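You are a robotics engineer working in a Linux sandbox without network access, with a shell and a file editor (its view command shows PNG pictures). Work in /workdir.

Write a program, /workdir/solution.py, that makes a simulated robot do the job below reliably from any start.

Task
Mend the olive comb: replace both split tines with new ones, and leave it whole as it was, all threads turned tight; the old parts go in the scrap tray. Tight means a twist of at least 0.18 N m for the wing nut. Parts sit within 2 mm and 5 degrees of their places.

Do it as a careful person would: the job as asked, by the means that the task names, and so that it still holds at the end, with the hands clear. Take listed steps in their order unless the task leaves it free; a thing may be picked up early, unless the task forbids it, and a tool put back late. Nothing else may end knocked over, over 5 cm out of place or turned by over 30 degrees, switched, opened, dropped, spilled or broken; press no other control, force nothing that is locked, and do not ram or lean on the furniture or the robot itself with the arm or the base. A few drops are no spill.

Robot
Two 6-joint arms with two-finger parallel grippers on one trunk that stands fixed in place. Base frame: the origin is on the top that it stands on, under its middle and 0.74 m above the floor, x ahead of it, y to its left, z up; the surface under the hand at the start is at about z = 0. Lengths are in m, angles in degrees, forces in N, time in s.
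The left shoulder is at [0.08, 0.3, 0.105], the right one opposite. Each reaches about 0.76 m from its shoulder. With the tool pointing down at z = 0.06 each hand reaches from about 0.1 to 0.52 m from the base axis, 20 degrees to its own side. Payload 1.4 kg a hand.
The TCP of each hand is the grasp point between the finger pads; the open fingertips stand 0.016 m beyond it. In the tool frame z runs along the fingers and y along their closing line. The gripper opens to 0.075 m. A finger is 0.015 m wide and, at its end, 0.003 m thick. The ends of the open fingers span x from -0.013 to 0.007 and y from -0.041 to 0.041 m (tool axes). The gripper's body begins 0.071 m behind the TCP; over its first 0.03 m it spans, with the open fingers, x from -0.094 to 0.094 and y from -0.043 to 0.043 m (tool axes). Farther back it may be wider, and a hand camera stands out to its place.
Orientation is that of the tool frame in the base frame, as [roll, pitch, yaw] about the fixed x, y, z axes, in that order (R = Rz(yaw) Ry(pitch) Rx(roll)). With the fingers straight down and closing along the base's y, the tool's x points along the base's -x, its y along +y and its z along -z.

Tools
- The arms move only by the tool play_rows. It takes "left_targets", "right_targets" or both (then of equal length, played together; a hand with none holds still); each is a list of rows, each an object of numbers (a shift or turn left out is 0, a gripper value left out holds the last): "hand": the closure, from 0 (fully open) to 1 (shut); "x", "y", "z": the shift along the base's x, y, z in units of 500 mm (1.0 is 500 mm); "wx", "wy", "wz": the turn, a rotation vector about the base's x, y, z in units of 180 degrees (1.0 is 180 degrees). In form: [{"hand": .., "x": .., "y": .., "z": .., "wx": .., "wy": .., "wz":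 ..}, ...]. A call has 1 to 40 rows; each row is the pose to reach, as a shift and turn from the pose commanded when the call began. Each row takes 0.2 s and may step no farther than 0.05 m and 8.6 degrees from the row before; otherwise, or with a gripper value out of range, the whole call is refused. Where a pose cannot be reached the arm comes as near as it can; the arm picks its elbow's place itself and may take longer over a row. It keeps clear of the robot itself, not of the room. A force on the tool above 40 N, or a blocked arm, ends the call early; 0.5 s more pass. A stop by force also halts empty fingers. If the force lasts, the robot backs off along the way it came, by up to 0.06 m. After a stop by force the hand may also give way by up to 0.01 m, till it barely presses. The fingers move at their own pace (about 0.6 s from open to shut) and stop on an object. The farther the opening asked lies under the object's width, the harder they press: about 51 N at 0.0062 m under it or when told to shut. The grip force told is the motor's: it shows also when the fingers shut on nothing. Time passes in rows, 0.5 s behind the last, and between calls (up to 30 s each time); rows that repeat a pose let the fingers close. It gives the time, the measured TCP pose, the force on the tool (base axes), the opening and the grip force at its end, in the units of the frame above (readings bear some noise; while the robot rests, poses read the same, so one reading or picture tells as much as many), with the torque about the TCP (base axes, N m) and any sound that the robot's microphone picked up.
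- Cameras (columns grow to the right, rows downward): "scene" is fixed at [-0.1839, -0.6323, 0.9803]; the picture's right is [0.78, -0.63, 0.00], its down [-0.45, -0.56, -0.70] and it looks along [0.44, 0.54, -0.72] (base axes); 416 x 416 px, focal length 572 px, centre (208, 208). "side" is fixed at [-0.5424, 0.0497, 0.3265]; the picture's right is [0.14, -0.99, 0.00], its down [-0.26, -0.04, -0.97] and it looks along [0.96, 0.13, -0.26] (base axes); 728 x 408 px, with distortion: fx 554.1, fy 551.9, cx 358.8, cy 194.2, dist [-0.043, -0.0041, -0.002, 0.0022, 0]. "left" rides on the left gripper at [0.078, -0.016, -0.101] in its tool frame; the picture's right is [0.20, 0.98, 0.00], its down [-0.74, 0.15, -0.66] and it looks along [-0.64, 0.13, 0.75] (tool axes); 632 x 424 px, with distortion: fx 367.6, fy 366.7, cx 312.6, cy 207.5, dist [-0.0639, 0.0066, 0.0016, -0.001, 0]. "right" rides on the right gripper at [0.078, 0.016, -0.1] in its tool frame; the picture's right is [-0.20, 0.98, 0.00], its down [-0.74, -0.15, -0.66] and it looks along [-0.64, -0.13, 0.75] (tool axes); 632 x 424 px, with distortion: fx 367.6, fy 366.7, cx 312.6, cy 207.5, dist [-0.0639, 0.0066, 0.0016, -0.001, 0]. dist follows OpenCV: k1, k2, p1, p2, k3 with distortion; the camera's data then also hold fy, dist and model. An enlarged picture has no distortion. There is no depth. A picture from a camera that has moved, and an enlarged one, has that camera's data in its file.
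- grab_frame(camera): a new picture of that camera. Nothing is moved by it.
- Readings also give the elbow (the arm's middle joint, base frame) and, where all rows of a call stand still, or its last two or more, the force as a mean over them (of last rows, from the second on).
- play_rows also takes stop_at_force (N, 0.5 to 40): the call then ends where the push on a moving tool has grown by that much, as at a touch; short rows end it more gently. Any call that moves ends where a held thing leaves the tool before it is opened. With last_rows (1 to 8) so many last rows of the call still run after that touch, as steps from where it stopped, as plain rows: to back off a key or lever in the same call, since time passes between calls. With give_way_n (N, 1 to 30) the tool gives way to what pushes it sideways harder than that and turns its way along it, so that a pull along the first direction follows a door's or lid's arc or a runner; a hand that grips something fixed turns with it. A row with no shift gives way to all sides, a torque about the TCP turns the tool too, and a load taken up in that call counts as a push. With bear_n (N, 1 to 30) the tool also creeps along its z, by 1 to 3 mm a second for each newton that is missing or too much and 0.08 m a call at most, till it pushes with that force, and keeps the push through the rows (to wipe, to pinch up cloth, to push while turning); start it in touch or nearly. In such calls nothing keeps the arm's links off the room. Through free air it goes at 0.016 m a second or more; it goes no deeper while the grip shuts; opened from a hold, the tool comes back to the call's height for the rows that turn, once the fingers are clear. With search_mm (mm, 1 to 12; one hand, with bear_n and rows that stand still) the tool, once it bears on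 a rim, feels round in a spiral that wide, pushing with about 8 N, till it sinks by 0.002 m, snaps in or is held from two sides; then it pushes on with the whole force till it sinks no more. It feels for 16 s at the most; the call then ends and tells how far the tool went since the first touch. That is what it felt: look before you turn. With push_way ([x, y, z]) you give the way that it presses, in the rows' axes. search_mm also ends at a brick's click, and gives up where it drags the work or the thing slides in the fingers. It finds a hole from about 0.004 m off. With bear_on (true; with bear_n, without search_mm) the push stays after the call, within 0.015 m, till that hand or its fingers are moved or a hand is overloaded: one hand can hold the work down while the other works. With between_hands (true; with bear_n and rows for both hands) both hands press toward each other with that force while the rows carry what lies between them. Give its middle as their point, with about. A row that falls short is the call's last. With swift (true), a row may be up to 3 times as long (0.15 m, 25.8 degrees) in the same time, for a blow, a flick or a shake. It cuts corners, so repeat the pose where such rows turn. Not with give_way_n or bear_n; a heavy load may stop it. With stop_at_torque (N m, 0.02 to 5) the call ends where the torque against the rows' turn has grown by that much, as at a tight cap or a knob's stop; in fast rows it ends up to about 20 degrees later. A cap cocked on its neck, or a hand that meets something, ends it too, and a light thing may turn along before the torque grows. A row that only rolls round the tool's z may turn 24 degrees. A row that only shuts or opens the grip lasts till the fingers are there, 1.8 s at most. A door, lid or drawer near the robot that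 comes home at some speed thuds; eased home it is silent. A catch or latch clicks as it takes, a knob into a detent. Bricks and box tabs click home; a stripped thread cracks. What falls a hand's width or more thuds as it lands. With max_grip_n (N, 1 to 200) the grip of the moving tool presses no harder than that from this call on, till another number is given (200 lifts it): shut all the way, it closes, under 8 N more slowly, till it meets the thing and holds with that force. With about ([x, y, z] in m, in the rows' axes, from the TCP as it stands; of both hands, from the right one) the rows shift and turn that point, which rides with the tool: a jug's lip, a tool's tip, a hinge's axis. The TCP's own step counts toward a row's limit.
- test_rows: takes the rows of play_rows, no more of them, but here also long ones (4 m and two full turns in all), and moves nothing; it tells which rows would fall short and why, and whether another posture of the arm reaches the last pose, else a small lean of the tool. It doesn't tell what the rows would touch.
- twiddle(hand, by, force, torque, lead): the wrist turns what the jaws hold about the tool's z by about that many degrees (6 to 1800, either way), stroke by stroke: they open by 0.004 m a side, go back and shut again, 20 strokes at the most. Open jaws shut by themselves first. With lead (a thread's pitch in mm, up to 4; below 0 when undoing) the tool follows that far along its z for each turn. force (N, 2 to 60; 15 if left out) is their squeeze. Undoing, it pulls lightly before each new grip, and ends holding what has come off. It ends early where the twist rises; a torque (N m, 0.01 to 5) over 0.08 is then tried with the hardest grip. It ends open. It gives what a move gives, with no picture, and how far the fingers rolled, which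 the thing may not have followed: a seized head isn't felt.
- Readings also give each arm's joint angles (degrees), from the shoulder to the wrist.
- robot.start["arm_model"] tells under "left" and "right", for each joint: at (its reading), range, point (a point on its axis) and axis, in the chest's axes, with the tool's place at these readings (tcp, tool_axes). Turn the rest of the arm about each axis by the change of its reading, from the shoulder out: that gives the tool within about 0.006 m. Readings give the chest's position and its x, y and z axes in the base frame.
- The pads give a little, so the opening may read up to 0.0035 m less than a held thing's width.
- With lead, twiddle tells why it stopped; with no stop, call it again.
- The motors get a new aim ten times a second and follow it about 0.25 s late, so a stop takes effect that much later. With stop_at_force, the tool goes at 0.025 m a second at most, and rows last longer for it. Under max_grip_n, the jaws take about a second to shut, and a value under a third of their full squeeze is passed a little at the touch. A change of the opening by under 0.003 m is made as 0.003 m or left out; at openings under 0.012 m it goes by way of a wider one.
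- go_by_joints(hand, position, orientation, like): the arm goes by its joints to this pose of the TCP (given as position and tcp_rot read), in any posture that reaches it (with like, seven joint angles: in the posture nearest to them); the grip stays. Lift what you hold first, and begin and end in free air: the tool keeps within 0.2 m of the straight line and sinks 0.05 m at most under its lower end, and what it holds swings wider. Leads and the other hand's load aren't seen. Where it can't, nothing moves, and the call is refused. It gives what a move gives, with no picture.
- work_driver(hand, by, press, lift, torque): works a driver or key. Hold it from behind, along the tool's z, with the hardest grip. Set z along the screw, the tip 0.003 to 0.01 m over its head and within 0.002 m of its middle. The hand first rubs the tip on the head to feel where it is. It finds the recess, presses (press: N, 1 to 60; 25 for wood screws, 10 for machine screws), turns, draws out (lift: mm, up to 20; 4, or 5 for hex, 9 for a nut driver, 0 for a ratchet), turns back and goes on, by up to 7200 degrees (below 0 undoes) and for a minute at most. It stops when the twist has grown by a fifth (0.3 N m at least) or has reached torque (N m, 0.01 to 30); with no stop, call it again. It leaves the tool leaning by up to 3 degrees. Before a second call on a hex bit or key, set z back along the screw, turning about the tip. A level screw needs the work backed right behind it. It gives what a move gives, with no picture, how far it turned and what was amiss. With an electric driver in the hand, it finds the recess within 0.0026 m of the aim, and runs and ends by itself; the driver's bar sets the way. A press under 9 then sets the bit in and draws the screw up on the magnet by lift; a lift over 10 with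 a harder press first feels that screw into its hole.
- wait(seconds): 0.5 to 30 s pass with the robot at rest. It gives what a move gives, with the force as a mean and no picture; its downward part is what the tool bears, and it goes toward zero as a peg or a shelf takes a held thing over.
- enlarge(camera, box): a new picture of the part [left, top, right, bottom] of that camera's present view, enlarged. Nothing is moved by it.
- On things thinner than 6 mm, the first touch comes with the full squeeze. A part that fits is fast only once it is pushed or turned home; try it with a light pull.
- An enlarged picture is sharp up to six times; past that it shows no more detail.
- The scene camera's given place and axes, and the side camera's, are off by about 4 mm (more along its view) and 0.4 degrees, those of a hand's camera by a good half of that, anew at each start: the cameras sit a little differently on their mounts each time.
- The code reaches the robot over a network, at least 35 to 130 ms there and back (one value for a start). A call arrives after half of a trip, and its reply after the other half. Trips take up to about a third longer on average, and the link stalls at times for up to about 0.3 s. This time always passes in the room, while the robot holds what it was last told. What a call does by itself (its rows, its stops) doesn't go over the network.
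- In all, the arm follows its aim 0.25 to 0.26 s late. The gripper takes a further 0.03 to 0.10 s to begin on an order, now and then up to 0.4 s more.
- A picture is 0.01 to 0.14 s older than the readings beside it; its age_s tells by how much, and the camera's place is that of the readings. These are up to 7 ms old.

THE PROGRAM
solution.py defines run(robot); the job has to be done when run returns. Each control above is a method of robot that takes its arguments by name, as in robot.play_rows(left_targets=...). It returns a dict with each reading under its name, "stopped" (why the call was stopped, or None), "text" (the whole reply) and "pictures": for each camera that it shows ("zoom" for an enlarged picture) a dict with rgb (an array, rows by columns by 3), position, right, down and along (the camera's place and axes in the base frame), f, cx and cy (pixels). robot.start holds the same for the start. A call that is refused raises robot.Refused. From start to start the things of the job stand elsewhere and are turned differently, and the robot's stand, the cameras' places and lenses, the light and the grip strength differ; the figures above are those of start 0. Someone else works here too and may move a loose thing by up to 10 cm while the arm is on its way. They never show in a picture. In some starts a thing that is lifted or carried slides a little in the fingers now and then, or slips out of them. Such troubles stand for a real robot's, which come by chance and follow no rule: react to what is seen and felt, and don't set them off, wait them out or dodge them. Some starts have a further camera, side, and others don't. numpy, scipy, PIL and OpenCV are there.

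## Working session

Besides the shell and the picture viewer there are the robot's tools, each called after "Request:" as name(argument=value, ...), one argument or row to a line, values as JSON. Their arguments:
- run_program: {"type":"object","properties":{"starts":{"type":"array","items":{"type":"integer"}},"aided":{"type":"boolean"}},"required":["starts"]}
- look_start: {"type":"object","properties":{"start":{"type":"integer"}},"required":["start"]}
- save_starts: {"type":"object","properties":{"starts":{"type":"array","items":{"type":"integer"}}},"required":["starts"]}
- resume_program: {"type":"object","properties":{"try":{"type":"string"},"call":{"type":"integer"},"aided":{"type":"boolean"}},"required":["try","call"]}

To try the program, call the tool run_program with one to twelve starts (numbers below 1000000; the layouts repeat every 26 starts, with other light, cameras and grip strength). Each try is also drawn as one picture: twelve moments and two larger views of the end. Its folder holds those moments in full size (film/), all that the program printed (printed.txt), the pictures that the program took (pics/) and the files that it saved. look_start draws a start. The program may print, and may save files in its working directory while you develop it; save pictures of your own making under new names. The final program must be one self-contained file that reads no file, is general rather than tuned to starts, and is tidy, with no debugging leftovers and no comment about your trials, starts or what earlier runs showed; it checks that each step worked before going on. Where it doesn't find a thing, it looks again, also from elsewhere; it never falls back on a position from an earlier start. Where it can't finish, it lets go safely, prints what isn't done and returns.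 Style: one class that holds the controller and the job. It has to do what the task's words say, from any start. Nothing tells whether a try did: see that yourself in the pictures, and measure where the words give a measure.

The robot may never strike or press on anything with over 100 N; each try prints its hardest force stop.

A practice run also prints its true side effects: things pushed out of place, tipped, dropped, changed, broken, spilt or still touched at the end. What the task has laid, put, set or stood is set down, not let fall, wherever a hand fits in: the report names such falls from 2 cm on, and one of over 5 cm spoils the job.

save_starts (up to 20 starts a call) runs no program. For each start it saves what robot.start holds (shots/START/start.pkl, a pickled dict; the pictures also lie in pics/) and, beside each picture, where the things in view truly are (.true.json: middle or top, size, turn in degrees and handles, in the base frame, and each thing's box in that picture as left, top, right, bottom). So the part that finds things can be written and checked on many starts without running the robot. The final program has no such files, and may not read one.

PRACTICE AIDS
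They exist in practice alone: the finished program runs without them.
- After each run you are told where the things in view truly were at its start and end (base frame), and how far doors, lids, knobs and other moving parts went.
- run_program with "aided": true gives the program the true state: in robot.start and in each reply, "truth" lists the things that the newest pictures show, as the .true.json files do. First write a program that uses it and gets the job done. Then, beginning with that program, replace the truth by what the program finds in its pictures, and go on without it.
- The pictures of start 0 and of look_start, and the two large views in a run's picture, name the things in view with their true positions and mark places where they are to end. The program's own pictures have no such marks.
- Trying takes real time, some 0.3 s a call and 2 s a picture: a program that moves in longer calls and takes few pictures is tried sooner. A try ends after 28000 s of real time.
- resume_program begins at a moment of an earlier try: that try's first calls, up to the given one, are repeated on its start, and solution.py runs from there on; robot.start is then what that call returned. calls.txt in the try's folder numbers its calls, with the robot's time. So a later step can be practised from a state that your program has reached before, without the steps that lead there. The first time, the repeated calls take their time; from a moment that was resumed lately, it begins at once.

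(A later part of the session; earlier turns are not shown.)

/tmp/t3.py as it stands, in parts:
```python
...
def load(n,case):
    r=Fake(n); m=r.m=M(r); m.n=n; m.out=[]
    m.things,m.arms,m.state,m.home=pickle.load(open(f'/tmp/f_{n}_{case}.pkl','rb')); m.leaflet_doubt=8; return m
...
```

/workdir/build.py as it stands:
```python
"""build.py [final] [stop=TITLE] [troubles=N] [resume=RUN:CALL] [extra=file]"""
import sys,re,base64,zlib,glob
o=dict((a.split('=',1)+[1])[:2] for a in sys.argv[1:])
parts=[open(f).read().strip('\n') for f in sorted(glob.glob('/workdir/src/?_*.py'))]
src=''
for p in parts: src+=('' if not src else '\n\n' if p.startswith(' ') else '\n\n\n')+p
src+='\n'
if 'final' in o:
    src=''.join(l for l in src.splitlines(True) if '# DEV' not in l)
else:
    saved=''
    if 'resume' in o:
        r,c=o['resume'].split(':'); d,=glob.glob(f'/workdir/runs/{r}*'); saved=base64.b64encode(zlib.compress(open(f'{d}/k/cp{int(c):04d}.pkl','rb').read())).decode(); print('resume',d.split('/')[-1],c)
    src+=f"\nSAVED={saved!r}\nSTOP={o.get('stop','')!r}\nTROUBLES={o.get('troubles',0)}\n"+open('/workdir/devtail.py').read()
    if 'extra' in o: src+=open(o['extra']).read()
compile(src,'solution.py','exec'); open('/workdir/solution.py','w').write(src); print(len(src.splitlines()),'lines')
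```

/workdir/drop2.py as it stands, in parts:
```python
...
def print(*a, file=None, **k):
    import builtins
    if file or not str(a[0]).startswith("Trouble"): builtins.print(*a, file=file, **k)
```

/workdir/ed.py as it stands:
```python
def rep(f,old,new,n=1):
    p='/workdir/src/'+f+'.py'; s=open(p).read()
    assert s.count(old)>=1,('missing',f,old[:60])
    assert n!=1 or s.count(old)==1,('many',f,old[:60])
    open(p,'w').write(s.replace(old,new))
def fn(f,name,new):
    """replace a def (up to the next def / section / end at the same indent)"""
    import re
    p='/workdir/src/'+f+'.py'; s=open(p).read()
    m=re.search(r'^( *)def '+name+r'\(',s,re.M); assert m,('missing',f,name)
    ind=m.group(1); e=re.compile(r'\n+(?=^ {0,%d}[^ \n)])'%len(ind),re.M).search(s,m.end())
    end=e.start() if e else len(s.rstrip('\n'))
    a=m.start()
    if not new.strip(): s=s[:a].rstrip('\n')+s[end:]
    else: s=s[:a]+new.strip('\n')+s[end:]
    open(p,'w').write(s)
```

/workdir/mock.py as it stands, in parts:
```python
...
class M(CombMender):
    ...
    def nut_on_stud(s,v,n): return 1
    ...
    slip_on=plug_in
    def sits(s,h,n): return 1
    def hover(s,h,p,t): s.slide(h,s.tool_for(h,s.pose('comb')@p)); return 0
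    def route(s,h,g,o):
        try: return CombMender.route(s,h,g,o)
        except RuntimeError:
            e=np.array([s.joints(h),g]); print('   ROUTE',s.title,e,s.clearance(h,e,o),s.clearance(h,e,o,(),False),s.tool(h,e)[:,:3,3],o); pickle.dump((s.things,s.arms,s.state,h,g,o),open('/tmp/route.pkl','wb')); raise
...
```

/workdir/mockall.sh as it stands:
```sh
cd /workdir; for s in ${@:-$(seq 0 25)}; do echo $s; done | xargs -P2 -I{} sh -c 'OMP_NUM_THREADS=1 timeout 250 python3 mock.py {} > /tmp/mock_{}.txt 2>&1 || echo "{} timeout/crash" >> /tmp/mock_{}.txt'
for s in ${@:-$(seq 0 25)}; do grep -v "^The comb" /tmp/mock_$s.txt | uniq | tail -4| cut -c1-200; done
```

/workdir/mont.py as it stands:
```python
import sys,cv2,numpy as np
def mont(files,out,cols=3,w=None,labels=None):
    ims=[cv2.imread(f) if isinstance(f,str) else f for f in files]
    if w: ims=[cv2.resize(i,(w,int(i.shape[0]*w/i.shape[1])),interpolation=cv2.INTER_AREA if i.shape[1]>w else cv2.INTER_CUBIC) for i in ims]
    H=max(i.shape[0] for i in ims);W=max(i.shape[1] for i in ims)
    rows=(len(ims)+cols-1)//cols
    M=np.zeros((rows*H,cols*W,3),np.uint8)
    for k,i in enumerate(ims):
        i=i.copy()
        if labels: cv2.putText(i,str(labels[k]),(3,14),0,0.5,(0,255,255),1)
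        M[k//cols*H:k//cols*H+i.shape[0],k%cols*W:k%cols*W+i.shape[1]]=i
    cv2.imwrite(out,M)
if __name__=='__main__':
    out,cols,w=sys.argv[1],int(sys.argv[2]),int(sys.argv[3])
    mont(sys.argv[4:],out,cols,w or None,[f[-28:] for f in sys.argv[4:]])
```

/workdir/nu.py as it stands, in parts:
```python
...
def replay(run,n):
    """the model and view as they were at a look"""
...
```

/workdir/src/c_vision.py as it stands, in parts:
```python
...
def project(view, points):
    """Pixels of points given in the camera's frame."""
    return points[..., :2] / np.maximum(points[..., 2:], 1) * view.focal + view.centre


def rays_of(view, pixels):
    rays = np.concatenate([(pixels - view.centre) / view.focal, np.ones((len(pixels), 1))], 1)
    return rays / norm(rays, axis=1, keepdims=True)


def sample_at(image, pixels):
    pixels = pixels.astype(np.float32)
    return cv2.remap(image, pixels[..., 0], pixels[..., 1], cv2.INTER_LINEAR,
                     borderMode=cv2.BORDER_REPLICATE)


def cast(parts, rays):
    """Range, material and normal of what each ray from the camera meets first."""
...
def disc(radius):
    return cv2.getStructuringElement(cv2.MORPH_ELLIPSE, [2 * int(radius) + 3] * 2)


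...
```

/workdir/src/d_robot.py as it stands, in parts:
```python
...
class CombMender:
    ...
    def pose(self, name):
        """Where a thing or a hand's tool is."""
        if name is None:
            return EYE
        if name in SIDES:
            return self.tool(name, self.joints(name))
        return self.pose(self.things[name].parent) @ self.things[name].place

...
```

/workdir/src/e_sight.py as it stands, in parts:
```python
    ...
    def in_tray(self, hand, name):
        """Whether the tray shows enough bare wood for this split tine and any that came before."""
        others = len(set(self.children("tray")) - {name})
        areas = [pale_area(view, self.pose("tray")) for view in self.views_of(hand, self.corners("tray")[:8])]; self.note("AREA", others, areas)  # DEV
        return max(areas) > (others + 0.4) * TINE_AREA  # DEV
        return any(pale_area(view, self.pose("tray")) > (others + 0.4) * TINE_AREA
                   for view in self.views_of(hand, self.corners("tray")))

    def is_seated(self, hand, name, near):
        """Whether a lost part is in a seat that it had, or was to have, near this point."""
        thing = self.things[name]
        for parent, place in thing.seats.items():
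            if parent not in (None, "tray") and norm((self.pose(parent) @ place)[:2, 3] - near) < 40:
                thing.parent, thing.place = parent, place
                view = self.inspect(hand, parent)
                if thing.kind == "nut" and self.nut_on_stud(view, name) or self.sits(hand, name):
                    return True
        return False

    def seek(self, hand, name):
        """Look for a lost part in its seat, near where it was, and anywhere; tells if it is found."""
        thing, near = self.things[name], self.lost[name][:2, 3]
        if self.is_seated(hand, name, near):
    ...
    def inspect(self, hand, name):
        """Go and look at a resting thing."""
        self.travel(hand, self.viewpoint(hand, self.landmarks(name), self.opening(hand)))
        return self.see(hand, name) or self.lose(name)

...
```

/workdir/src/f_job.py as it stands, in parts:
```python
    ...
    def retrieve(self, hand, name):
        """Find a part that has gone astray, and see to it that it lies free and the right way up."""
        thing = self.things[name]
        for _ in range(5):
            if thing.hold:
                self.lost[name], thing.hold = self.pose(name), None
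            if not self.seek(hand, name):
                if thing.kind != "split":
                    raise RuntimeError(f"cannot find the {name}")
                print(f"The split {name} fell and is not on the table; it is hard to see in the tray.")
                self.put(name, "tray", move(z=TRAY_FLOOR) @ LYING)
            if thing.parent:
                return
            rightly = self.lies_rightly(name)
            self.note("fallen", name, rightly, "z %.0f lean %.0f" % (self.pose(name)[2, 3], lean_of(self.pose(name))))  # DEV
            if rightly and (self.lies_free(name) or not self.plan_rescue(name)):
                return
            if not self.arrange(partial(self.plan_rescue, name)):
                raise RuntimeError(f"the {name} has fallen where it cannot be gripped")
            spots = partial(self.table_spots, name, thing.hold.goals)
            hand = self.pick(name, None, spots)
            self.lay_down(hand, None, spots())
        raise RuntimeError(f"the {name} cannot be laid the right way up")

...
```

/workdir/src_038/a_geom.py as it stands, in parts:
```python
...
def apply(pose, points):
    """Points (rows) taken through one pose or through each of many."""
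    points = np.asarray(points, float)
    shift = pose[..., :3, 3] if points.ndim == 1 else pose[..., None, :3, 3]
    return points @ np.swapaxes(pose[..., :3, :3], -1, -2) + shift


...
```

```bash
cd /workdir && cat > e3.py <<'E'
from ed import *
fn('e_sight','is_seated','''    def is_seated(self, hand, name, near):
        """Whether a lost part is in a seat that it had, or was to have, near this point."""
        thing = self.things[name]
        for thing.parent, thing.place in thing.seats.items():
            away = norm(self.pose(name)[:2, 3] - near)
            if thing.parent == "tray":
                if away < 150 and self.in_tray(hand, name):
                    return True
            elif thing.parent and away < 40:
                view = self.inspect(hand, thing.parent)
                if thing.kind == "nut" and self.nut_on_stud(view, name) or self.sits(hand, name):
                    return True
        return False
''')
rep('f_job','''print(f"The split {name} fell and is not on the table; it is hard to see in the tray.")''','''print(f"Perhaps not scrapped: split {name} shows neither in the tray nor on the table.")''')
E
python3 e3.py; sed -i 's/^    def sits(s,h,n): return 1/&\n    def in_tray(s,h,n):\n        s.travel(h,s.viewpoint(h,s.corners("tray"),75),75); e=(inv(s.pose("tray"))@s.pose(h)@s.arms[h].mount)[:3,3]; s.out.append("T%.0f@%.0f"%(norm(e),np.degrees(np.arcsin(e[2]\/norm(e))))); return 1/' mock.py; bash mockall.sh 2>&1 | sed 's/ [lr][0-9]*:[0-9.]*//g; s/Pr\[[^]]*\]//' | cut -c1-170
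```

```text
0  l/2 l/0 (75) T419@74 l/0 (74) T334@75 l/5 l/3 l/2 l/0 l/0 sim 612 cpu 14
1  l/0 r/0 (72) T284@70 r/0 (75) T258@76 l/1 l/1 l/0 l/0 relay l/1 r/0 sim 631 cpu 16
2  l/5 r/0 (75) T278@76 r/0 (74) T283@75 l/1 l/3 l/5 l/0 r/0 sim 636 cpu 12
3 back2 l/2 l/0 (72) T285@74 l/0 (75) T292@76 l/3 l/1 l/2 l/0 l/0 sim 611 cpu 12
4 back2 l/3 r/0 (72) T271@71 r/0 (74) T316@71 l/1 l/1 l/3 l/0 l/0 sim 613 cpu 15
5 back3 slide[ 21. -23.   6.] l/2 l/0 (78) T331@75 l/0 (77) T353@73 l/3 l/1 l/2 l/0 l/0 sim 626 cpu 41
6 back4 r/0 r/0 (72) T417@63 r/4 (51) T385@57 r/1 r/1 r/0 r/0 r/0 sim 603 cpu 16
7  slide[ 28. -33.  10.] l/0 l/0 (76) T309@76 l/0 (79) T301@72 l/1 l/1 l/0 l/0 l/0 sim 630 cpu 47
8 back2 slide[-49.  30.  -7.] l/2 l/0 (76) T289@73 l/0 (77) T259@74 l/5 l/3 l/2 l/0 l/0 sim 630 cpu 45
9  l/2 l/0 (80) T336@72 l/0 (78) T305@74 l/5 l/3 l/2 l/0 l/0 sim 607 cpu 11
10 back2 slide[-11.   0.   4.] l/2 l/0 (72) T266@75 l/0 (77) T331@76 l/3 l/3 l/2 l/0 l/0 sim 620 cpu 13
11  slide[-17. -22.   5.] slide[ -7. -11.   3.] l/3 r/0 (75) T295@74 r/0 (79) T313@65 l/1 r/5 l/3 r/0 l/0 sim 673 cpu 49
12  slide[-87. -41.  21.] l/2 l/0 (81) T283@76 l/0 (73) T335@76 l/7 l/3 l/2 l/0 l/0 sim 629 cpu 39
13  l/0 l/0 (71) T290@74 l/0 (81) T255@74 l/5 l/3 l/0 l/0 l/0 sim 599 cpu 12
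14  back3 slide[-31.   4.   9.] l/5 r/3 (46) T397@57 r/0 (36) T337@61 l/1 l/1 l/5 l/0 l/0 sim 632 cpu 34
15  back3 r/1 l/0 (70) T339@74 r/0 (75) T313@67 r/1 r/1 r/1 l/0 r/0 sim 640 cpu 15
16  back2 r/1 r/0 (75) T332@74 r/0 (74) T306@70 r/1 r/1 r/1 l/0 r/0 sim 628 cpu 14
17  slide[22. -6.  9.] l/0 l/0 (67) T386@75 l/2 (70) T393@74 l/3 l/1 l/0 l/0 l/0 sim 621 cpu 38
18 back5 slide[30. 26. -9.] l/0 l/0 (72) T321@76 l/0 (77) T282@73 l/3 l/3 l/0 l/0 l/0 sim 614 cpu 40
19 back3 r/0 r/0 (77) T269@70 r/0 (78) T275@69 l/1 r/5 r/0 r/0 l/0 sim 638 cpu 14
20  l/3 r/0 (72) T266@72 r/0 (76) T285@66 l/1 l/1 l/3 l/0 l/0 sim 610 cpu 15
21  slide[29. -0.  0.] l/0 l/0 (80) T278@73 l/0 (69) T290@76 l/1 l/1 l/0 l/0 l/0 sim 618 cpu 31
22 back3 slide[ 23. -10.   7.] l/2 l/0 (80) T272@76 l/0 (76) T294@75 l/3 l/3 l/2 l/0 l/0 sim 625 cpu 34
23  slide[-1. -7. -5.] r/1 r/0 (79) T291@73 r/0 (77) T304@74 l/1 r/5 r/1 r/0 r/0 sim 635 cpu 16
24  l/0 l/0 (79) T318@73 l/0 (76) T294@75 l/5 l/3 l/0 l/0 l/0 sim 608 cpu 10
25  slide[12.  4.  5.] l/0 l/0 (80) T288@71 l/0 (76) T376@74 l/3 l/3 l/0 l/0 l/0 sim 616 cpu 14
```

```bash
cd /workdir
python3 build.py troubles=25
```

```text
2475 lines
```

Request:
run_program(
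  starts=[209,210,212,214,216,219,223,225,226,227,228,248],
  aided=false,
)

```text
start 209: the program ran to its end; ended at 793 s after 537 calls; force stops 0; side effects: none; picture: runs/039_start209/film.png
truly, at the start (base frame, m): olive comb middle [0.219, 0.046, 0.026], turned -128.0 degrees; tine middle [0.292, 0.139, 0.058], turned -128.0 degrees; tine middle [0.225, 0.315, 0.054], turned -90.0 degrees; tine middle [0.262, 0.101, 0.058], turned -128.0 degrees; tine middle [0.248, 0.082, 0.058], turned -128.0 degrees; tine middle [0.225, 0.265, 0.054], turned -90.0 degrees; tine middle [0.218, 0.045, 0.058], turned -128.0 degrees; keeper bar middle [0.255, 0.092, 0.036], turned -128.0 degrees; wing nut middle [0.32, 0.174, 0.053], turned -128.0 degrees; wing nut middle [0.19, 0.009, 0.053], turned -128.0 degrees; split tine middle [0.277, 0.12, 0.058], turned -128.0 degrees; split tine middle [0.233, 0.064, 0.058], turned -128.0 degrees; scrap tray top [0.24, -0.379, 0.004], turned -72.0 degrees; scrap tray middle [0.24, -0.379, 0.014], turned -72.0 degrees; leaflet middle [0.526, -0.059, 0.133], turned -94.0 degrees
truly, at the end (base frame, m): olive comb middle [0.22, 0.047, 0.026], turned -128.0 degrees; tine middle [0.293, 0.14, 0.058], turned -128.0 degrees; tine middle [0.234, 0.064, 0.058], turned -164.0 degrees; tine middle [0.264, 0.102, 0.058], turned -129.0 degrees; tine middle [0.249, 0.083, 0.058], turned -128.0 degrees; tine middle [0.278, 0.12, 0.058], turned -144.0 degrees; tine middle [0.219, 0.045, 0.058], turned -129.0 degrees; keeper bar middle [0.256, 0.092, 0.036], turned -128.0 degrees; wing nut middle [0.321, 0.175, 0.053], turned -115.0 degrees; wing nut middle [0.191, 0.01, 0.052], turned -136.0 degrees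; split tine middle [0.249, -0.38, 0.018], turned -1.0 degrees; split tine middle [0.233, -0.372, 0.01], turned 134.0 degrees; scrap tray top [0.24, -0.379, 0.004], turned -72.0 degrees; leaflet middle [0.526, -0.059, 0.133], turned -94.0 degrees; scrap tray middle [0.24, -0.379, 0.014], turned -72.0 degrees
The comb is mended.

start 210: the program ran to its end; ended at 956 s after 664 calls; force stops 0; side effects: none; picture: runs/039_start210/film.png
truly, at the start (base frame, m): olive comb middle [0.416, -0.003, 0.026], turned -94.0 degrees; tine middle [0.425, 0.115, 0.058], turned -94.0 degrees; tine middle [0.275, 0.165, 0.054], turned -90.0 degrees; tine middle [0.421, 0.067, 0.058], turned -94.0 degrees; tine middle [0.419, 0.043, 0.058], turned -94.0 degrees; tine middle [0.275, 0.115, 0.054], turned -90.0 degrees; tine middle [0.416, -0.005, 0.058], turned -94.0 degrees; keeper bar middle [0.42, 0.055, 0.036], turned -94.0 degrees; wing nut middle [0.428, 0.159, 0.053], turned -94.0 degrees; wing nut middle [0.412, -0.05, 0.053], turned -94.0 degrees; split tine middle [0.423, 0.091, 0.058], turned -94.0 degrees; split tine middle [0.417, 0.019, 0.058], turned -94.0 degrees; scrap tray top [0.193, -0.506, 0.004], turned -97.0 degrees; leaflet middle [0.598, -0.147, 0.133], turned -96.0 degrees; scrap tray middle [0.193, -0.506, 0.014], turned -97.0 degrees
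truly, at the end (base frame, m): olive comb middle [0.419, -0.001, 0.026], turned -93.0 degrees; tine middle [0.425, 0.117, 0.058], turned -77.0 degrees; tine middle [0.424, 0.093, 0.058], turned -79.0 degrees; tine middle [0.423, 0.069, 0.058], turned -109.0 degrees; tine middle [0.422, 0.045, 0.058], turned -102.0 degrees; tine middle [0.421, 0.021, 0.058], turned -153.0 degrees; tine middle [0.419, -0.003, 0.058], turned -79.0 degrees; keeper bar middle [0.422, 0.057, 0.036], turned -92.0 degrees; wing nut middle [0.427, 0.162, 0.053], turned 41.0 degrees; wing nut middle [0.417, -0.048, 0.053], turned -136.0 degrees; split tine middle [0.21, -0.503, 0.01], turned 139.0 degrees; split tine middle [0.18, -0.494, 0.01], turned 114.0 degrees; scrap tray top [0.193, -0.506, 0.004], turned -97.0 degrees; scrap tray middle [0.193, -0.506, 0.014], turned -97.0 degrees; leaflet middle [0.598, -0.147, 0.133], turned -96.0 degrees
The comb is mended.

start 212: the program ran to its end; ended at 866 s after 600 calls; force stops 0; side effects: none; picture: runs/039_start212/film.png
truly, at the start (base frame, m): olive comb middle [0.329, 0.002, 0.026], turned -93.0 degrees; tine middle [0.336, 0.119, 0.058], turned -93.0 degrees; tine middle [0.275, 0.265, 0.054], turned -90.0 degrees; tine middle [0.333, 0.072, 0.058], turned -93.0 degrees; tine middle [0.331, 0.048, 0.058], turned -93.0 degrees; tine middle [0.275, 0.215, 0.054], turned -90.0 degrees; tine middle [0.329, 0.0, 0.058], turned -93.0 degrees; keeper bar middle [0.332, 0.06, 0.036], turned -93.0 degrees; wing nut middle [0.338, 0.164, 0.053], turned -93.0 degrees; wing nut middle [0.326, -0.045, 0.053], turned -93.0 degrees; split tine middle [0.334, 0.096, 0.058], turned -93.0 degrees; split tine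 middle [0.33, 0.024, 0.058], turned -93.0 degrees; scrap tray top [0.35, -0.386, 0.004], turned -85.0 degrees; scrap tray middle [0.35, -0.386, 0.014], turned -85.0 degrees; leaflet middle [0.554, -0.053, 0.133], turned -102.0 degrees
truly, at the end (base frame, m): olive comb middle [0.327, -0.001, 0.026], turned -93.0 degrees; tine middle [0.333, 0.117, 0.058], turned -91.0 degrees; tine middle [0.328, 0.021, 0.058], turned -108.0 degrees; tine middle [0.331, 0.069, 0.058], turned -93.0 degrees; tine middle [0.329, 0.045, 0.058], turned -93.0 degrees; tine middle [0.332, 0.093, 0.058], turned -92.0 degrees; tine middle [0.327, -0.003, 0.058], turned -87.0 degrees; keeper bar middle [0.33, 0.056, 0.036], turned -93.0 degrees; wing nut middle [0.335, 0.162, 0.053], turned 145.0 degrees; wing nut middle [0.325, -0.048, 0.052], turned -99.0 degrees; split tine middle [0.304, -0.388, 0.01], turned 3.0 degrees; split tine middle [0.339, -0.382, 0.01], turned 134.0 degrees; scrap tray top [0.35, -0.386, 0.004], turned -85.0 degrees; scrap tray middle [0.35, -0.386, 0.014], turned -85.0 degrees
The comb is mended.

start 214: the program ran to its end; ended at 860 s after 620 calls; force stops 0; side effects: none; picture: runs/039_start214/film.png
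truly, at the start (base frame, m): olive comb middle [0.403, -0.051, 0.026], turned -21.0 degrees; tine middle [0.293, -0.009, 0.058], turned -21.0 degrees; tine middle [0.135, -0.025, 0.054], turned 0.0 degrees; tine middle [0.338, -0.026, 0.058], turned -21.0 degrees; tine middle [0.36, -0.035, 0.058], turned -21.0 degrees; tine middle [0.185, -0.025, 0.054], turned 0.0 degrees; tine middle [0.405, -0.052, 0.058], turned -21.0 degrees; keeper bar middle [0.349, -0.03, 0.036], turned -21.0 degrees; wing nut middle [0.251, 0.008, 0.053], turned -21.0 degrees; wing nut middle [0.447, -0.068, 0.053], turned -21.0 degrees; split tine middle [0.316, -0.017, 0.058], turned -21.0 degrees; split tine middle [0.383, -0.043, 0.058], turned -21.0 degrees; scrap tray top [0.717, -0.124, 0.004], turned 1.0 degrees; leaflet middle [0.584, 0.258, 0.133], turned 2.0 degrees; scrap tray middle [0.717, -0.124, 0.014], turned 1.0 degrees
truly, at the end (base frame, m): olive comb middle [0.394, -0.063, 0.026], turned -19.0 degrees; tine middle [0.283, -0.024, 0.058], turned -18.0 degrees; tine middle [0.373, -0.056, 0.058], turned -4.0 degrees; tine middle [0.328, -0.04, 0.058], turned -19.0 degrees; tine middle [0.35, -0.048, 0.058], turned -19.0 degrees; tine middle [0.305, -0.032, 0.058], turned 12.0 degrees; tine middle [0.396, -0.063, 0.058], turned -19.0 degrees; keeper bar middle [0.34, -0.044, 0.036], turned -19.0 degrees; wing nut middle [0.24, -0.01, 0.053], turned -130.0 degrees; wing nut middle [0.438, -0.078, 0.052], turned -24.0 degrees; split tine middle [0.705, -0.137, 0.017], turned 11.0 degrees; split tine middle [0.729, -0.131, 0.01], turned -100.0 degrees; scrap tray top [0.717, -0.125, 0.004], turned 2.0 degrees; leaflet middle [0.584, 0.258, 0.133], turned 2.0 degrees
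Trouble: the right hand cannot get into place
The comb is mended.

start 216: the program ran to its end; ended at 911 s after 659 calls; force stops 0; side effects: none; picture: runs/039_start216/film.png
truly, at the start (base frame, m): olive comb middle [0.363, 0.114, 0.026], turned -154.0 degrees; tine middle [0.469, 0.165, 0.058], turned -154.0 degrees; tine middle [0.594, 0.417, 0.054], turned -135.0 degrees; tine middle [0.426, 0.144, 0.058], turned -154.0 degrees; tine middle [0.404, 0.134, 0.058], turned -154.0 degrees; tine middle [0.559, 0.382, 0.054], turned -135.0 degrees; tine middle [0.361, 0.113, 0.058], turned -154.0 degrees; keeper bar middle [0.415, 0.139, 0.036], turned -154.0 degrees; wing nut middle [0.51, 0.185, 0.053], turned -154.0 degrees; wing nut middle [0.32, 0.094, 0.053], turned -154.0 degrees; split tine middle [0.447, 0.155, 0.058], turned -154.0 degrees; split tine middle [0.382, 0.124, 0.058], turned -154.0 degrees; scrap tray top [0.195, -0.143, 0.004], turned -129.0 degrees; scrap tray middle [0.195, -0.143, 0.014], turned -129.0 degrees; leaflet middle [0.609, 0.044, 0.133], turned -141.0 degrees
truly, at the end (base frame, m): olive comb middle [0.354, 0.113, 0.026], turned -154.0 degrees; tine middle [0.46, 0.165, 0.058], turned -159.0 degrees; tine middle [0.438, 0.155, 0.058], turned -127.0 degrees; tine middle [0.417, 0.144, 0.058], turned -156.0 degrees; tine middle [0.395, 0.133, 0.058], turned -156.0 degrees; tine middle [0.373, 0.123, 0.058], turned 146.0 degrees; tine middle [0.352, 0.112, 0.058], turned -154.0 degrees; keeper bar middle [0.406, 0.139, 0.036], turned -154.0 degrees; wing nut middle [0.5, 0.185, 0.053], turned 15.0 degrees; wing nut middle [0.312, 0.092, 0.053], turned 135.0 degrees; split tine middle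 [0.236, -0.173, 0.01], turned 71.0 degrees; split tine middle [0.195, -0.139, 0.01], turned 87.0 degrees; scrap tray top [0.194, -0.144, 0.004], turned -129.0 degrees; scrap tray middle [0.194, -0.144, 0.014], turned -129.0 degrees
Trouble: the second spare is not where it was
The comb is mended.

start 219: the program ran to its end; ended at 937 s after 652 calls; force stops 0; side effects: none; picture: runs/039_start219/film.png
truly, at the start (base frame, m): olive comb middle [0.242, 0.003, 0.026], turned -74.0 degrees; tine middle [0.209, 0.116, 0.058], turned -74.0 degrees; tine middle [0.275, 0.265, 0.054], turned -90.0 degrees; tine middle [0.222, 0.07, 0.058], turned -74.0 degrees; tine middle [0.229, 0.047, 0.058], turned -74.0 degrees; tine middle [0.275, 0.215, 0.054], turned -90.0 degrees; tine middle [0.243, 0.001, 0.058], turned -74.0 degrees; keeper bar middle [0.226, 0.059, 0.036], turned -74.0 degrees; wing nut middle [0.196, 0.16, 0.053], turned -74.0 degrees; wing nut middle [0.255, -0.042, 0.053], turned -74.0 degrees; split tine middle [0.215, 0.093, 0.058], turned -74.0 degrees; split tine middle [0.236, 0.024, 0.058], turned -74.0 degrees; scrap tray top [0.324, -0.366, 0.004], turned -59.0 degrees; scrap tray middle [0.324, -0.366, 0.014], turned -59.0 degrees; leaflet middle [0.609, -0.01, 0.133], turned -91.0 degrees
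truly, at the end (base frame, m): olive comb middle [0.227, -0.028, 0.026], turned -79.0 degrees; tine middle [0.204, 0.088, 0.058], turned -80.0 degrees; tine middle [0.223, -0.006, 0.058], turned -78.0 degrees; tine middle [0.213, 0.041, 0.058], turned -76.0 degrees; tine middle [0.218, 0.017, 0.058], turned -82.0 degrees; tine middle [0.208, 0.064, 0.058], turned -76.0 degrees; tine middle [0.227, -0.03, 0.058], turned -76.0 degrees; keeper bar middle [0.216, 0.029, 0.036], turned -78.0 degrees; wing nut middle [0.195, 0.132, 0.053], turned -7.0 degrees; wing nut middle [0.236, -0.074, 0.053], turned -77.0 degrees; split tine middle [0.315, -0.362, 0.01], turned 164.0 degrees; split tine middle [0.339, -0.372, 0.01], turned 137.0 degrees; scrap tray top [0.323, -0.365, 0.004], turned -59.0 degrees; scrap tray middle [0.323, -0.365, 0.014], turned -59.0 degrees
The comb is mended.

start 223: the program ran to its end; ended at 883 s after 606 calls; force stops 0; side effects: none; picture: runs/039_start223/film.png
truly, at the start (base frame, m): olive comb middle [0.32, -0.154, 0.026], turned -19.0 degrees; tine middle [0.208, -0.116, 0.058], turned -19.0 degrees; tine middle [0.235, -0.025, 0.054], turned 0.0 degrees; tine middle [0.254, -0.131, 0.058], turned -19.0 degrees; tine middle [0.276, -0.139, 0.058], turned -19.0 degrees; tine middle [0.285, -0.025, 0.054], turned 0.0 degrees; tine middle [0.322, -0.155, 0.058], turned -19.0 degrees; keeper bar middle [0.265, -0.135, 0.036], turned -19.0 degrees; wing nut middle [0.166, -0.101, 0.053], turned -19.0 degrees; wing nut middle [0.364, -0.169, 0.053], turned -19.0 degrees; split tine middle [0.231, -0.124, 0.058], turned -19.0 degrees; split tine middle [0.299, -0.147, 0.058], turned -19.0 degrees; scrap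 tray top [0.562, 0.035, 0.004], turned 105.0 degrees; leaflet middle [0.641, 0.298, 0.133], turned 3.0 degrees; scrap tray middle [0.562, 0.035, 0.014], turned 105.0 degrees
truly, at the end (base frame, m): olive comb middle [0.315, -0.151, 0.026], turned -21.0 degrees; tine middle [0.205, -0.109, 0.058], turned -6.0 degrees; tine middle [0.228, -0.117, 0.058], turned -6.0 degrees; tine middle [0.25, -0.126, 0.058], turned -19.0 degrees; tine middle [0.272, -0.134, 0.058], turned -24.0 degrees; tine middle [0.295, -0.143, 0.058], turned 27.0 degrees; tine middle [0.317, -0.151, 0.058], turned -17.0 degrees; keeper bar middle [0.261, -0.13, 0.036], turned -20.0 degrees; wing nut middle [0.163, -0.093, 0.053], turned -15.0 degrees; wing nut middle [0.359, -0.167, 0.053], turned 1.0 degrees; split tine middle [0.563, 0.045, 0.01], turned -42.0 degrees; split tine middle [0.504, 0.015, 0.01], turned 42.0 degrees; scrap tray top [0.562, 0.035, 0.004], turned 105.0 degrees; leaflet middle [0.641, 0.298, 0.133], turned 3.0 degrees; scrap tray middle [0.562, 0.035, 0.014], turned 105.0 degrees
The comb is mended.

start 225: the program ran to its end; ended at 861 s after 634 calls; force stops 0; side effects: none; picture: runs/039_start225/film.png
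truly, at the start (base frame, m): olive comb middle [0.306, 0.222, 0.026], turned -172.0 degrees; tine middle [0.423, 0.238, 0.058], turned -172.0 degrees; tine middle [0.559, 0.382, 0.054], turned -135.0 degrees; tine middle [0.375, 0.232, 0.058], turned -172.0 degrees; tine middle [0.351, 0.228, 0.058], turned -172.0 degrees; tine middle [0.523, 0.346, 0.054], turned -135.0 degrees; tine middle [0.304, 0.221, 0.058], turned -172.0 degrees; keeper bar middle [0.363, 0.23, 0.036], turned -172.0 degrees; wing nut middle [0.467, 0.245, 0.053], turned -172.0 degrees; wing nut middle [0.259, 0.215, 0.053], turned -172.0 degrees; split tine middle [0.399, 0.235, 0.058], turned -172.0 degrees; split tine middle [0.328, 0.225, 0.058], turned -172.0 degrees; scrap tray top [0.204, -0.19, 0.004], turned -152.0 degrees; scrap tray middle [0.204, -0.19, 0.014], turned -152.0 degrees; leaflet middle [0.595, 0.072, 0.133], turned -139.0 degrees
truly, at the end (base frame, m): olive comb middle [0.325, 0.228, 0.026], turned -172.0 degrees; tine middle [0.443, 0.244, 0.058], turned -168.0 degrees; tine middle [0.419, 0.241, 0.058], turned 143.0 degrees; tine middle [0.395, 0.237, 0.058], turned -173.0 degrees; tine middle [0.371, 0.234, 0.058], turned -169.0 degrees; tine middle [0.348, 0.231, 0.058], turned 137.0 degrees; tine middle [0.324, 0.228, 0.058], turned -170.0 degrees; keeper bar middle [0.384, 0.236, 0.036], turned -172.0 degrees; wing nut middle [0.487, 0.251, 0.053], turned 160.0 degrees; wing nut middle [0.279, 0.221, 0.053], turned -6.0 degrees; split tine middle [0.208, -0.212, 0.01], turned 126.0 degrees; split tine middle [0.205, -0.184, 0.01], turned -36.0 degrees; scrap tray top [0.204, -0.19, 0.004], turned -152.0 degrees; scrap tray middle [0.204, -0.19, 0.014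], turned -152.0 degrees
Trouble: the block is not where it was
Trouble: the block is not where it was
The comb is mended.

start 226: the program ran to its end; ended at 921 s after 615 calls; force stops 0; side effects: none; picture: runs/039_start226/film.png
truly, at the start (base frame, m): olive comb middle [0.28, 0.275, 0.026], turned -61.0 degrees; tine middle [0.223, 0.378, 0.058], turned -61.0 degrees; tine middle [0.594, 0.417, 0.054], turned -135.0 degrees; tine middle [0.246, 0.336, 0.058], turned -61.0 degrees; tine middle [0.258, 0.315, 0.058], turned -61.0 degrees; tine middle [0.559, 0.382, 0.054], turned -135.0 degrees; tine middle [0.281, 0.273, 0.058], turned -61.0 degrees; keeper bar middle [0.252, 0.326, 0.036], turned -61.0 degrees; wing nut middle [0.201, 0.418, 0.053], turned -61.0 degrees; wing nut middle [0.302, 0.234, 0.053], turned -61.0 degrees; split tine middle [0.235, 0.357, 0.058], turned -61.0 degrees; split tine middle [0.269, 0.294, 0.058], turned -61.0 degrees; scrap tray top [0.157, -0.08, 0.004], turned -109.0 degrees; scrap tray middle [0.157, -0.08, 0.014], turned -109.0 degrees; leaflet middle [0.497, -0.068, 0.133], turned -136.0 degrees
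truly, at the end (base frame, m): olive comb middle [0.244, 0.286, 0.026], turned -76.0 degrees; tine middle [0.216, 0.4, 0.058], turned -75.0 degrees; tine middle [0.222, 0.377, 0.058], turned -121.0 degrees; tine middle [0.228, 0.354, 0.058], turned -78.0 degrees; tine middle [0.233, 0.33, 0.058], turned -80.0 degrees; tine middle [0.239, 0.307, 0.058], turned -150.0 degrees; tine middle [0.245, 0.284, 0.058], turned -74.0 degrees; keeper bar middle [0.231, 0.342, 0.036], turned -76.0 degrees; wing nut middle [0.205, 0.444, 0.053], turned -7.0 degrees; wing nut middle [0.255, 0.24, 0.052], turned -56.0 degrees; split tine middle [0.178, -0.066, 0.01], turned -50.0 degrees; split tine middle [0.129, -0.076, 0.01], turned -74.0 degrees; scrap tray top [0.157, -0.08, 0.004], turned -109.0 degrees; scrap tray middle [0.157, -0.08, 0.014], turned -109.0 degrees; leaflet middle [0.497, -0.068, 0.133], turned -136.0 degrees
The comb is mended.

start 227: the program ran to its end; ended at 899 s after 651 calls; force stops 0; side effects: none; picture: runs/039_start227/film.png
truly, at the start (base frame, m): olive comb middle [0.24, -0.016, 0.026], turned -55.0 degrees; tine middle [0.172, 0.08, 0.058], turned -55.0 degrees; tine middle [0.275, 0.265, 0.054], turned -90.0 degrees; tine middle [0.199, 0.041, 0.058], turned -55.0 degrees; tine middle [0.213, 0.021, 0.058], turned -55.0 degrees; tine middle [0.275, 0.215, 0.054], turned -90.0 degrees; tine middle [0.241, -0.018, 0.058], turned -55.0 degrees; keeper bar middle [0.206, 0.031, 0.036], turned -55.0 degrees; wing nut middle [0.146, 0.117, 0.053], turned -55.0 degrees; wing nut middle [0.267, -0.055, 0.053], turned -55.0 degrees; split tine middle [0.186, 0.061, 0.058], turned -55.0 degrees; split tine middle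 [0.227, 0.002, 0.058], turned -55.0 degrees; scrap tray top [0.289, -0.36, 0.004], turned -74.0 degrees; scrap tray middle [0.289, -0.36, 0.014], turned -74.0 degrees; leaflet middle [0.527, 0.023, 0.133], turned -79.0 degrees
truly, at the end (base frame, m): olive comb middle [0.238, -0.017, 0.026], turned -54.0 degrees; tine middle [0.169, 0.078, 0.058], turned -57.0 degrees; tine middle [0.183, 0.059, 0.058], turned 117.0 degrees; tine middle [0.197, 0.04, 0.058], turned -55.0 degrees; tine middle [0.211, 0.02, 0.058], turned -58.0 degrees; tine middle [0.225, 0.001, 0.058], turned 117.0 degrees; tine middle [0.239, -0.018, 0.058], turned -65.0 degrees; keeper bar middle [0.204, 0.03, 0.036], turned -54.0 degrees; wing nut middle [0.142, 0.115, 0.053], turned 58.0 degrees; wing nut middle [0.265, -0.055, 0.052], turned -82.0 degrees; split tine middle [0.286, -0.351, 0.01], turned -62.0 degrees; split tine middle [0.26, -0.346, 0.01], turned -59.0 degrees; scrap tray top [0.289, -0.36, 0.004], turned -74.0 degrees; scrap tray middle [0.289, -0.36, 0.014], turned -74.0 degrees
The comb is mended.

start 228: the program ran to its end; ended at 900 s after 664 calls; force stops 0; side effects: none; picture: runs/039_start228/film.png
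truly, at the start (base frame, m): olive comb middle [0.296, -0.004, 0.026], turned -89.0 degrees; tine middle [0.294, 0.114, 0.058], turned -89.0 degrees; tine middle [0.275, 0.265, 0.054], turned -90.0 degrees; tine middle [0.295, 0.066, 0.058], turned -89.0 degrees; tine middle [0.295, 0.042, 0.058], turned -89.0 degrees; tine middle [0.275, 0.215, 0.054], turned -90.0 degrees; tine middle [0.296, -0.006, 0.058], turned -89.0 degrees; keeper bar middle [0.295, 0.054, 0.036], turned -89.0 degrees; wing nut middle [0.293, 0.159, 0.053], turned -89.0 degrees; wing nut middle [0.297, -0.051, 0.053], turned -89.0 degrees; split tine middle [0.294, 0.09, 0.058], turned -89.0 degrees; split tine middle [0.296, 0.018, 0.058], turned -89.0 degrees; scrap tray top [0.225, -0.416, 0.004], turned -115.0 degrees; scrap tray middle [0.225, -0.416, 0.014], turned -115.0 degrees; leaflet middle [0.542, -0.064, 0.133], turned -95.0 degrees
truly, at the end (base frame, m): olive comb middle [0.29, -0.003, 0.026], turned -88.0 degrees; tine middle [0.286, 0.115, 0.058], turned -91.0 degrees; tine middle [0.29, 0.019, 0.058], turned -105.0 degrees; tine middle [0.288, 0.067, 0.058], turned -89.0 degrees; tine middle [0.289, 0.043, 0.058], turned -88.0 degrees; tine middle [0.287, 0.091, 0.058], turned -89.0 degrees; tine middle [0.291, -0.005, 0.058], turned -88.0 degrees; keeper bar middle [0.288, 0.055, 0.036], turned -88.0 degrees; wing nut middle [0.284, 0.16, 0.053], turned 101.0 degrees; wing nut middle [0.292, -0.05, 0.052], turned -83.0 degrees; split tine middle [0.243, -0.431, 0.01], turned -76.0 degrees; split tine middle [0.201, -0.411, 0.01], turned 122.0 degrees; scrap tray top [0.225, -0.416, 0.004], turned -115.0 degrees; scrap tray middle [0.225, -0.416, 0.014], turned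 -115.0 degrees; leaflet middle [0.542, -0.064, 0.133], turned -95.0 degrees
Trouble: the bar is held up on its way down
The comb is mended.

start 248: the program ran to its end; ended at 931 s after 673 calls; force stops 0; side effects: none; picture: runs/039_start248/film.png
truly, at the start (base frame, m): olive comb middle [0.448, 0.104, 0.026], turned -9.0 degrees; tine middle [0.332, 0.122, 0.058], turned -9.0 degrees; tine middle [0.235, -0.025, 0.054], turned 0.0 degrees; tine middle [0.379, 0.115, 0.058], turned -9.0 degrees; tine middle [0.403, 0.111, 0.058], turned -9.0 degrees; tine middle [0.285, -0.025, 0.054], turned 0.0 degrees; tine middle [0.45, 0.104, 0.058], turned -9.0 degrees; keeper bar middle [0.391, 0.113, 0.036], turned -9.0 degrees; wing nut middle [0.287, 0.129, 0.053], turned -9.0 degrees; wing nut middle [0.495, 0.097, 0.053], turned -9.0 degrees; split tine middle [0.355, 0.119, 0.058], turned -9.0 degrees; split tine middle [0.426, 0.108, 0.058], turned -9.0 degrees; scrap tray top [0.746, -0.133, 0.004], turned 30.0 degrees; leaflet middle [0.569, 0.288, 0.133], turned -5.0 degrees; scrap tray middle [0.746, -0.133, 0.014], turned 30.0 degrees
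truly, at the end (base frame, m): olive comb middle [0.445, 0.136, 0.026], turned -5.0 degrees; tine middle [0.327, 0.146, 0.058], turned -7.0 degrees; tine middle [0.423, 0.138, 0.058], turned -20.0 degrees; tine middle [0.375, 0.142, 0.058], turned -3.0 degrees; tine middle [0.399, 0.14, 0.058], turned -3.0 degrees; tine middle [0.351, 0.144, 0.058], turned -22.0 degrees; tine middle [0.447, 0.136, 0.058], turned -4.0 degrees; keeper bar middle [0.387, 0.141, 0.036], turned -4.0 degrees; wing nut middle [0.282, 0.15, 0.053], turned -128.0 degrees; wing nut middle [0.491, 0.132, 0.053], turned -30.0 degrees; split tine middle [0.699, -0.127, 0.01], turned 23.0 degrees; split tine middle [0.719, -0.075, 0.015], turned -39.0 degrees; scrap tray top [0.746, -0.133, 0.004], turned 30.0 degrees; leaflet middle [0.569, 0.288, 0.133], turned -5.0 degrees
Trouble: the fingers do not hold the second nut
The comb is mended.
```

```bash
cd /workdir; cp -r src src_039; for d in runs/039*; do echo "${d##*start} $(grep AREA $d/log.txt | sed 's/np.int64(\([0-9]*\))/\1/g' | cut -d' ' -f4- | tr '\n' ' ')"; done; grep "TROUBLE" runs/039*/log.txt | sed "s/runs.039_start//; s/.log.txt//; s/RuntimeError: //; s/'//g" | cut -c1-170;  for d in runs/039*; do grep " tighten .* z " $d/log.txt | grep True | awk -v s=${d##*start} '{printf "%s %s:", s,$4; for(i=(NF-3>9?NF-3:9);i<=NF;i++) printf " %s",$i; printf " | "}'; echo; done
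```

```text
209 0 [2084, 2097, 2324] 1 [3153, 3186, 1992] 
210 0 [1650, 1496, 1501] 1 [2113, 1799, 1606] 
212 0 [1740, 1934, 1754] 1 [1950, 2024, 2449] 
214 0 [1299, 1146, 1404] 1 [1893, 1487, 2452] 
216 0 [1387, 970, 905] 1 [2852, 2977, 2899] 
219 0 [1241, 1270, 975] 1 [1966, 1807, 2015] 
223 0 [1283, 935, 1145] 1 [2396, 2365, 2196] 
225 0 [1575, 889, 1506] 1 [2603, 1218, 1999] 
226 0 [2595, 2640, 1996] 1 [2894, 2993, 3047] 
227 0 [981, 808, 1084] 1 [1868, 1312, 2505] 
228 0 [783, 1043, 1129] 1 [1978, 1496, 2020] 
248 0 [1060, 593, 601] 1 [2019, 1856, 2031] 
214:216 346 TROUBLE the right hand cannot get into place [insist, scrap, lay_down, bring, approach]
216:340 497 TROUBLE the second spare is not where it was [insist, fit, lose]
225:290 428 TROUBLE the block is not where it was [insist, fit, pick, take, approach, see, lose]
225:298 432 TROUBLE the block is not where it was [insist, fit, pick, take, approach, see, lose]
228:366 514 TROUBLE the bar is held up on its way down [insist, fit, slip_on, hover]
248:179 298 TROUBLE the fingers do not hold the second nut [insist, lay_aside, undo, grip_nut, close_on]
209 second: 124:0.27 128:0.41 132:0.41 136:0.40,2 | 209 first: 16:0.33 20:0.36 24:0.50 28:0.60 | 
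210 second: 88:0.35 92:0.44 96:0.35 100:0.34 | 210 first: 8:0.00 16:0.44,1 20:0.55,4 | 
212 second: 136:0.34,1 140:0.46,1 144:0.40 148:0.50,1 | 212 first: 36:0.28 40:0.39,1 44:0.39 48:0.44 | 
214 second: 144:0.31 148:0.36,1 152:0.44,1 156:0.47,1 | 214 first: 56:0.38 60:0.37 64:0.43 68:0.51,1 | 
216 second: 116:0.33 120:0.35 124:0.46 128:0.36 | 216 first: 48:0.34,2 52:0.40,3 56:0.40,2 60:0.55,2 | 
219 second: 104:0.33,1 108:0.34,1 112:0.45,2 116:0.42,2 | 219 first: 16:0.32,1 20:0.38,2 24:0.34,3 28:0.38,6 | 
223 second: 100:0.29,1 104:0.42 108:0.41,1 112:0.37,1 | 223 first: 8:0.10 16:0.38,1 20:0.50 24:0.59 | 
225 second: 76:0.32 80:0.37 84:0.44 88:0.37 | 225 first: 8:-0.01 16:0.56,4 | 
226 second: 112:0.43,2 116:0.36,2 120:0.37,3 124:0.43,3 | 226 first: 8:0.28 12:0.36 16:0.36,2 20:0.43,5 | 
227 second: 132:0.34,1 136:0.39,1 140:0.38,1 144:0.43,1 | 227 first: 32:0.34 36:0.33 40:0.43 44:0.43 | 
228 second: 124:0.41 128:0.33 132:0.40,2 136:0.39,2 | 228 first: 32:0.34 36:0.36 40:0.49 44:0.44 | 
248 second: 116:0.29 120:0.27,4 124:0.34,4 128:0.31,4 | 248 first: 20:0.20 24:0.25 28:0.34 32:0.62,1 | 
```

```bash
cd /workdir && cat > t6.py <<'E'
from nu import *
import __main__; __main__.Record=Record
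data=[]
for d in sorted(glob.glob('runs/039*')):
    for l in open(d+'/log.txt'):
        if 'AREA' in l:
            n=int(l.split()[0]); ks=sorted(int(f[-8:-4]) for f in glob.glob(d+'/k/[0-9]*.pkl')); ks=[k for k in ks if k<=n][-3:]
            for k in ks:
                m,v=replay(d[5:],k); v.maps={}; data.append((d[-3:],int(l.split()[3])+1,v,m.pose('tray')))
pickle.dump(data,open('/tmp/trays.pkl','wb'))
E
python3 t6.py; cat > t7.py <<'E'
from nu import *
import __main__; __main__.Record=Record
tiles=[]
for s,c,view,tray in pickle.load(open('/tmp/trays.pkl','rb'))[::3]:
    x, y = np.mgrid[-58:59, -73:74]
    floor, eye = np.dstack([x, y, 0 * x + 10]), (inv(tray) @ view.pose)[:3, 3]
    at_rim = floor + (eye - floor) * 18 / (eye[2] - 10)
    pixels = project(view, apply(inv(view.pose) @ tray, floor))
    covered = cast(view.cover, rays_of(view, pixels.reshape(-1, 2)))[1].reshape(x.shape) > 0
    shown = ((np.abs(at_rim[..., :2]) < [58, 73]) & (pixels > 0) & (pixels < view.size)).all(2)
    tints = cv2.GaussianBlur(sample_at(view.features, pixels), (0, 0), 1.5)
    yellow = cv2.morphologyEx(tints[..., 0] - tints[..., 1], cv2.MORPH_TOPHAT, disc(14))
    t=np.dstack([(yellow*1000).clip(0,255).astype(np.uint8)]*3); t[~(shown&~covered),2]=120
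    tiles.append(np.hstack([sample_at(view.image,pixels)[...,::-1].clip(0,255).astype(np.uint8),t]))
cv2.imwrite('v/a.png',np.vstack([np.hstack(tiles[i:i+4]) for i in range(0,24,4)]))
E
python3 t7.py
```

```text
(no output)
```

View /workdir/v/a.png

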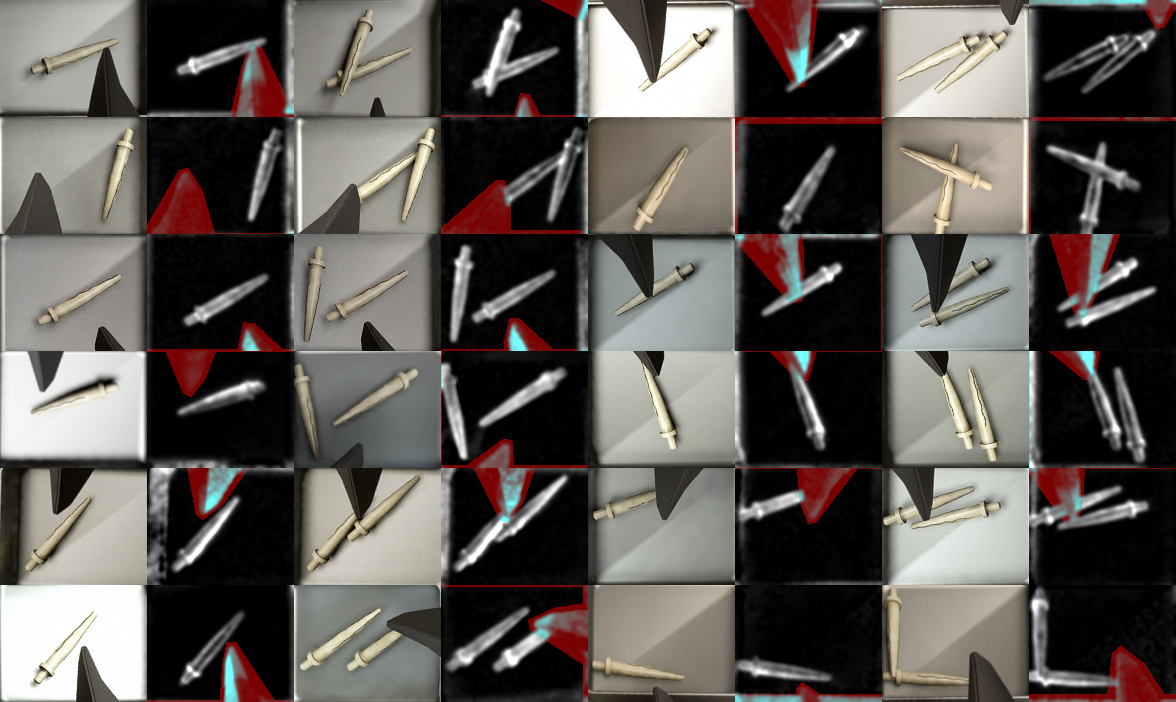

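```bash
cd /workdir && cat > t8.py <<'E'
from nu import *
import __main__; __main__.Record=Record
D=pickle.load(open('/tmp/trays.pkl','rb'))
def area(view,tray,inset,dark,op,th):
    x, y = np.mgrid[-58:59, -73:74]
    floor, eye = np.dstack([x, y, 0 * x + 10]), (inv(tray) @ view.pose)[:3, 3]
    at_rim = floor + (eye - floor) * 18 / (eye[2] - 10)
    pixels = project(view, apply(inv(view.pose) @ tray, floor))
    covered = cast(view.cover, rays_of(view, pixels.reshape(-1, 2)))[1].reshape(x.shape) > 0
    shown = ((np.maximum(abs(at_rim),abs(floor))[..., :2] < [59-inset, 74-inset]) & (pixels > 0) & (pixels < view.size)).all(2)
    tints = cv2.GaussianBlur(sample_at(view.features, pixels), (0, 0), 1.5)
    yellow = cv2.morphologyEx(tints[..., 0] - tints[..., 1], cv2.MORPH_TOPHAT, disc(14))
    m=(yellow>th)&shown&~covered&(tints[...,2]>np.median(tints[...,2])-dark)
    if op is not None: m=cv2.morphologyEx(np.uint8(m),cv2.MORPH_OPEN,disc(op),borderValue=0)
    return int(m.sum())
for p in ((0,9,None,.08),(2,.3,1,.06),(2,.3,2,.06),(4,.3,2,.06),(4,.25,1,.06),(3,.35,2,.05)):
    A={1:[],2:[]}
    for s,c,v,t in D: A[c].append(area(v,t,*p))
    a,b=(np.reshape(A[c],(-1,3)).max(1) for c in (1,2))
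    print(p,np.sort(a),np.sort(b))
E
python3 t8.py
```

```text
(0, 9, None, 0.08) [1126 1148 1235 1320 1385 1397 1421 1668 1689 1908 2368 2842] [1988 2060 2076 2348 2389 2459 2465 2565 2808 3040 3106 3187]
(2, 0.3, 1, 0.06) [ 526  694  749  880  941  988 1051 1054 1076 1127 1164 1329] [1254 1436 1593 1701 1704 1805 1828 1876 1990 2164 2372 2639]
(2, 0.3, 2, 0.06) [ 363  619  745  819  937  970  985 1036 1065 1115 1160 1316] [ 727 1091 1528 1567 1679 1701 1791 1794 1840 2159 2323 2634]
(4, 0.3, 2, 0.06) [ 363  619  745  819  937  970  985 1036 1065 1115 1160 1305] [ 727 1091 1528 1567 1679 1701 1760 1791 1820 2159 2239 2634]
(4, 0.25, 1, 0.06) [ 480  624  701  835  899  939  999 1027 1044 1068 1141 1312] [1135 1302 1531 1628 1630 1702 1745 1795 1915 2164 2231 2612]
(3, 0.35, 2, 0.05) [ 535  744  806  951 1053 1060 1106 1142 1192 1218 1227 1397] [1332 1418 1693 1799 1873 1930 1987 2005 2074 2267 2401 2743]
```

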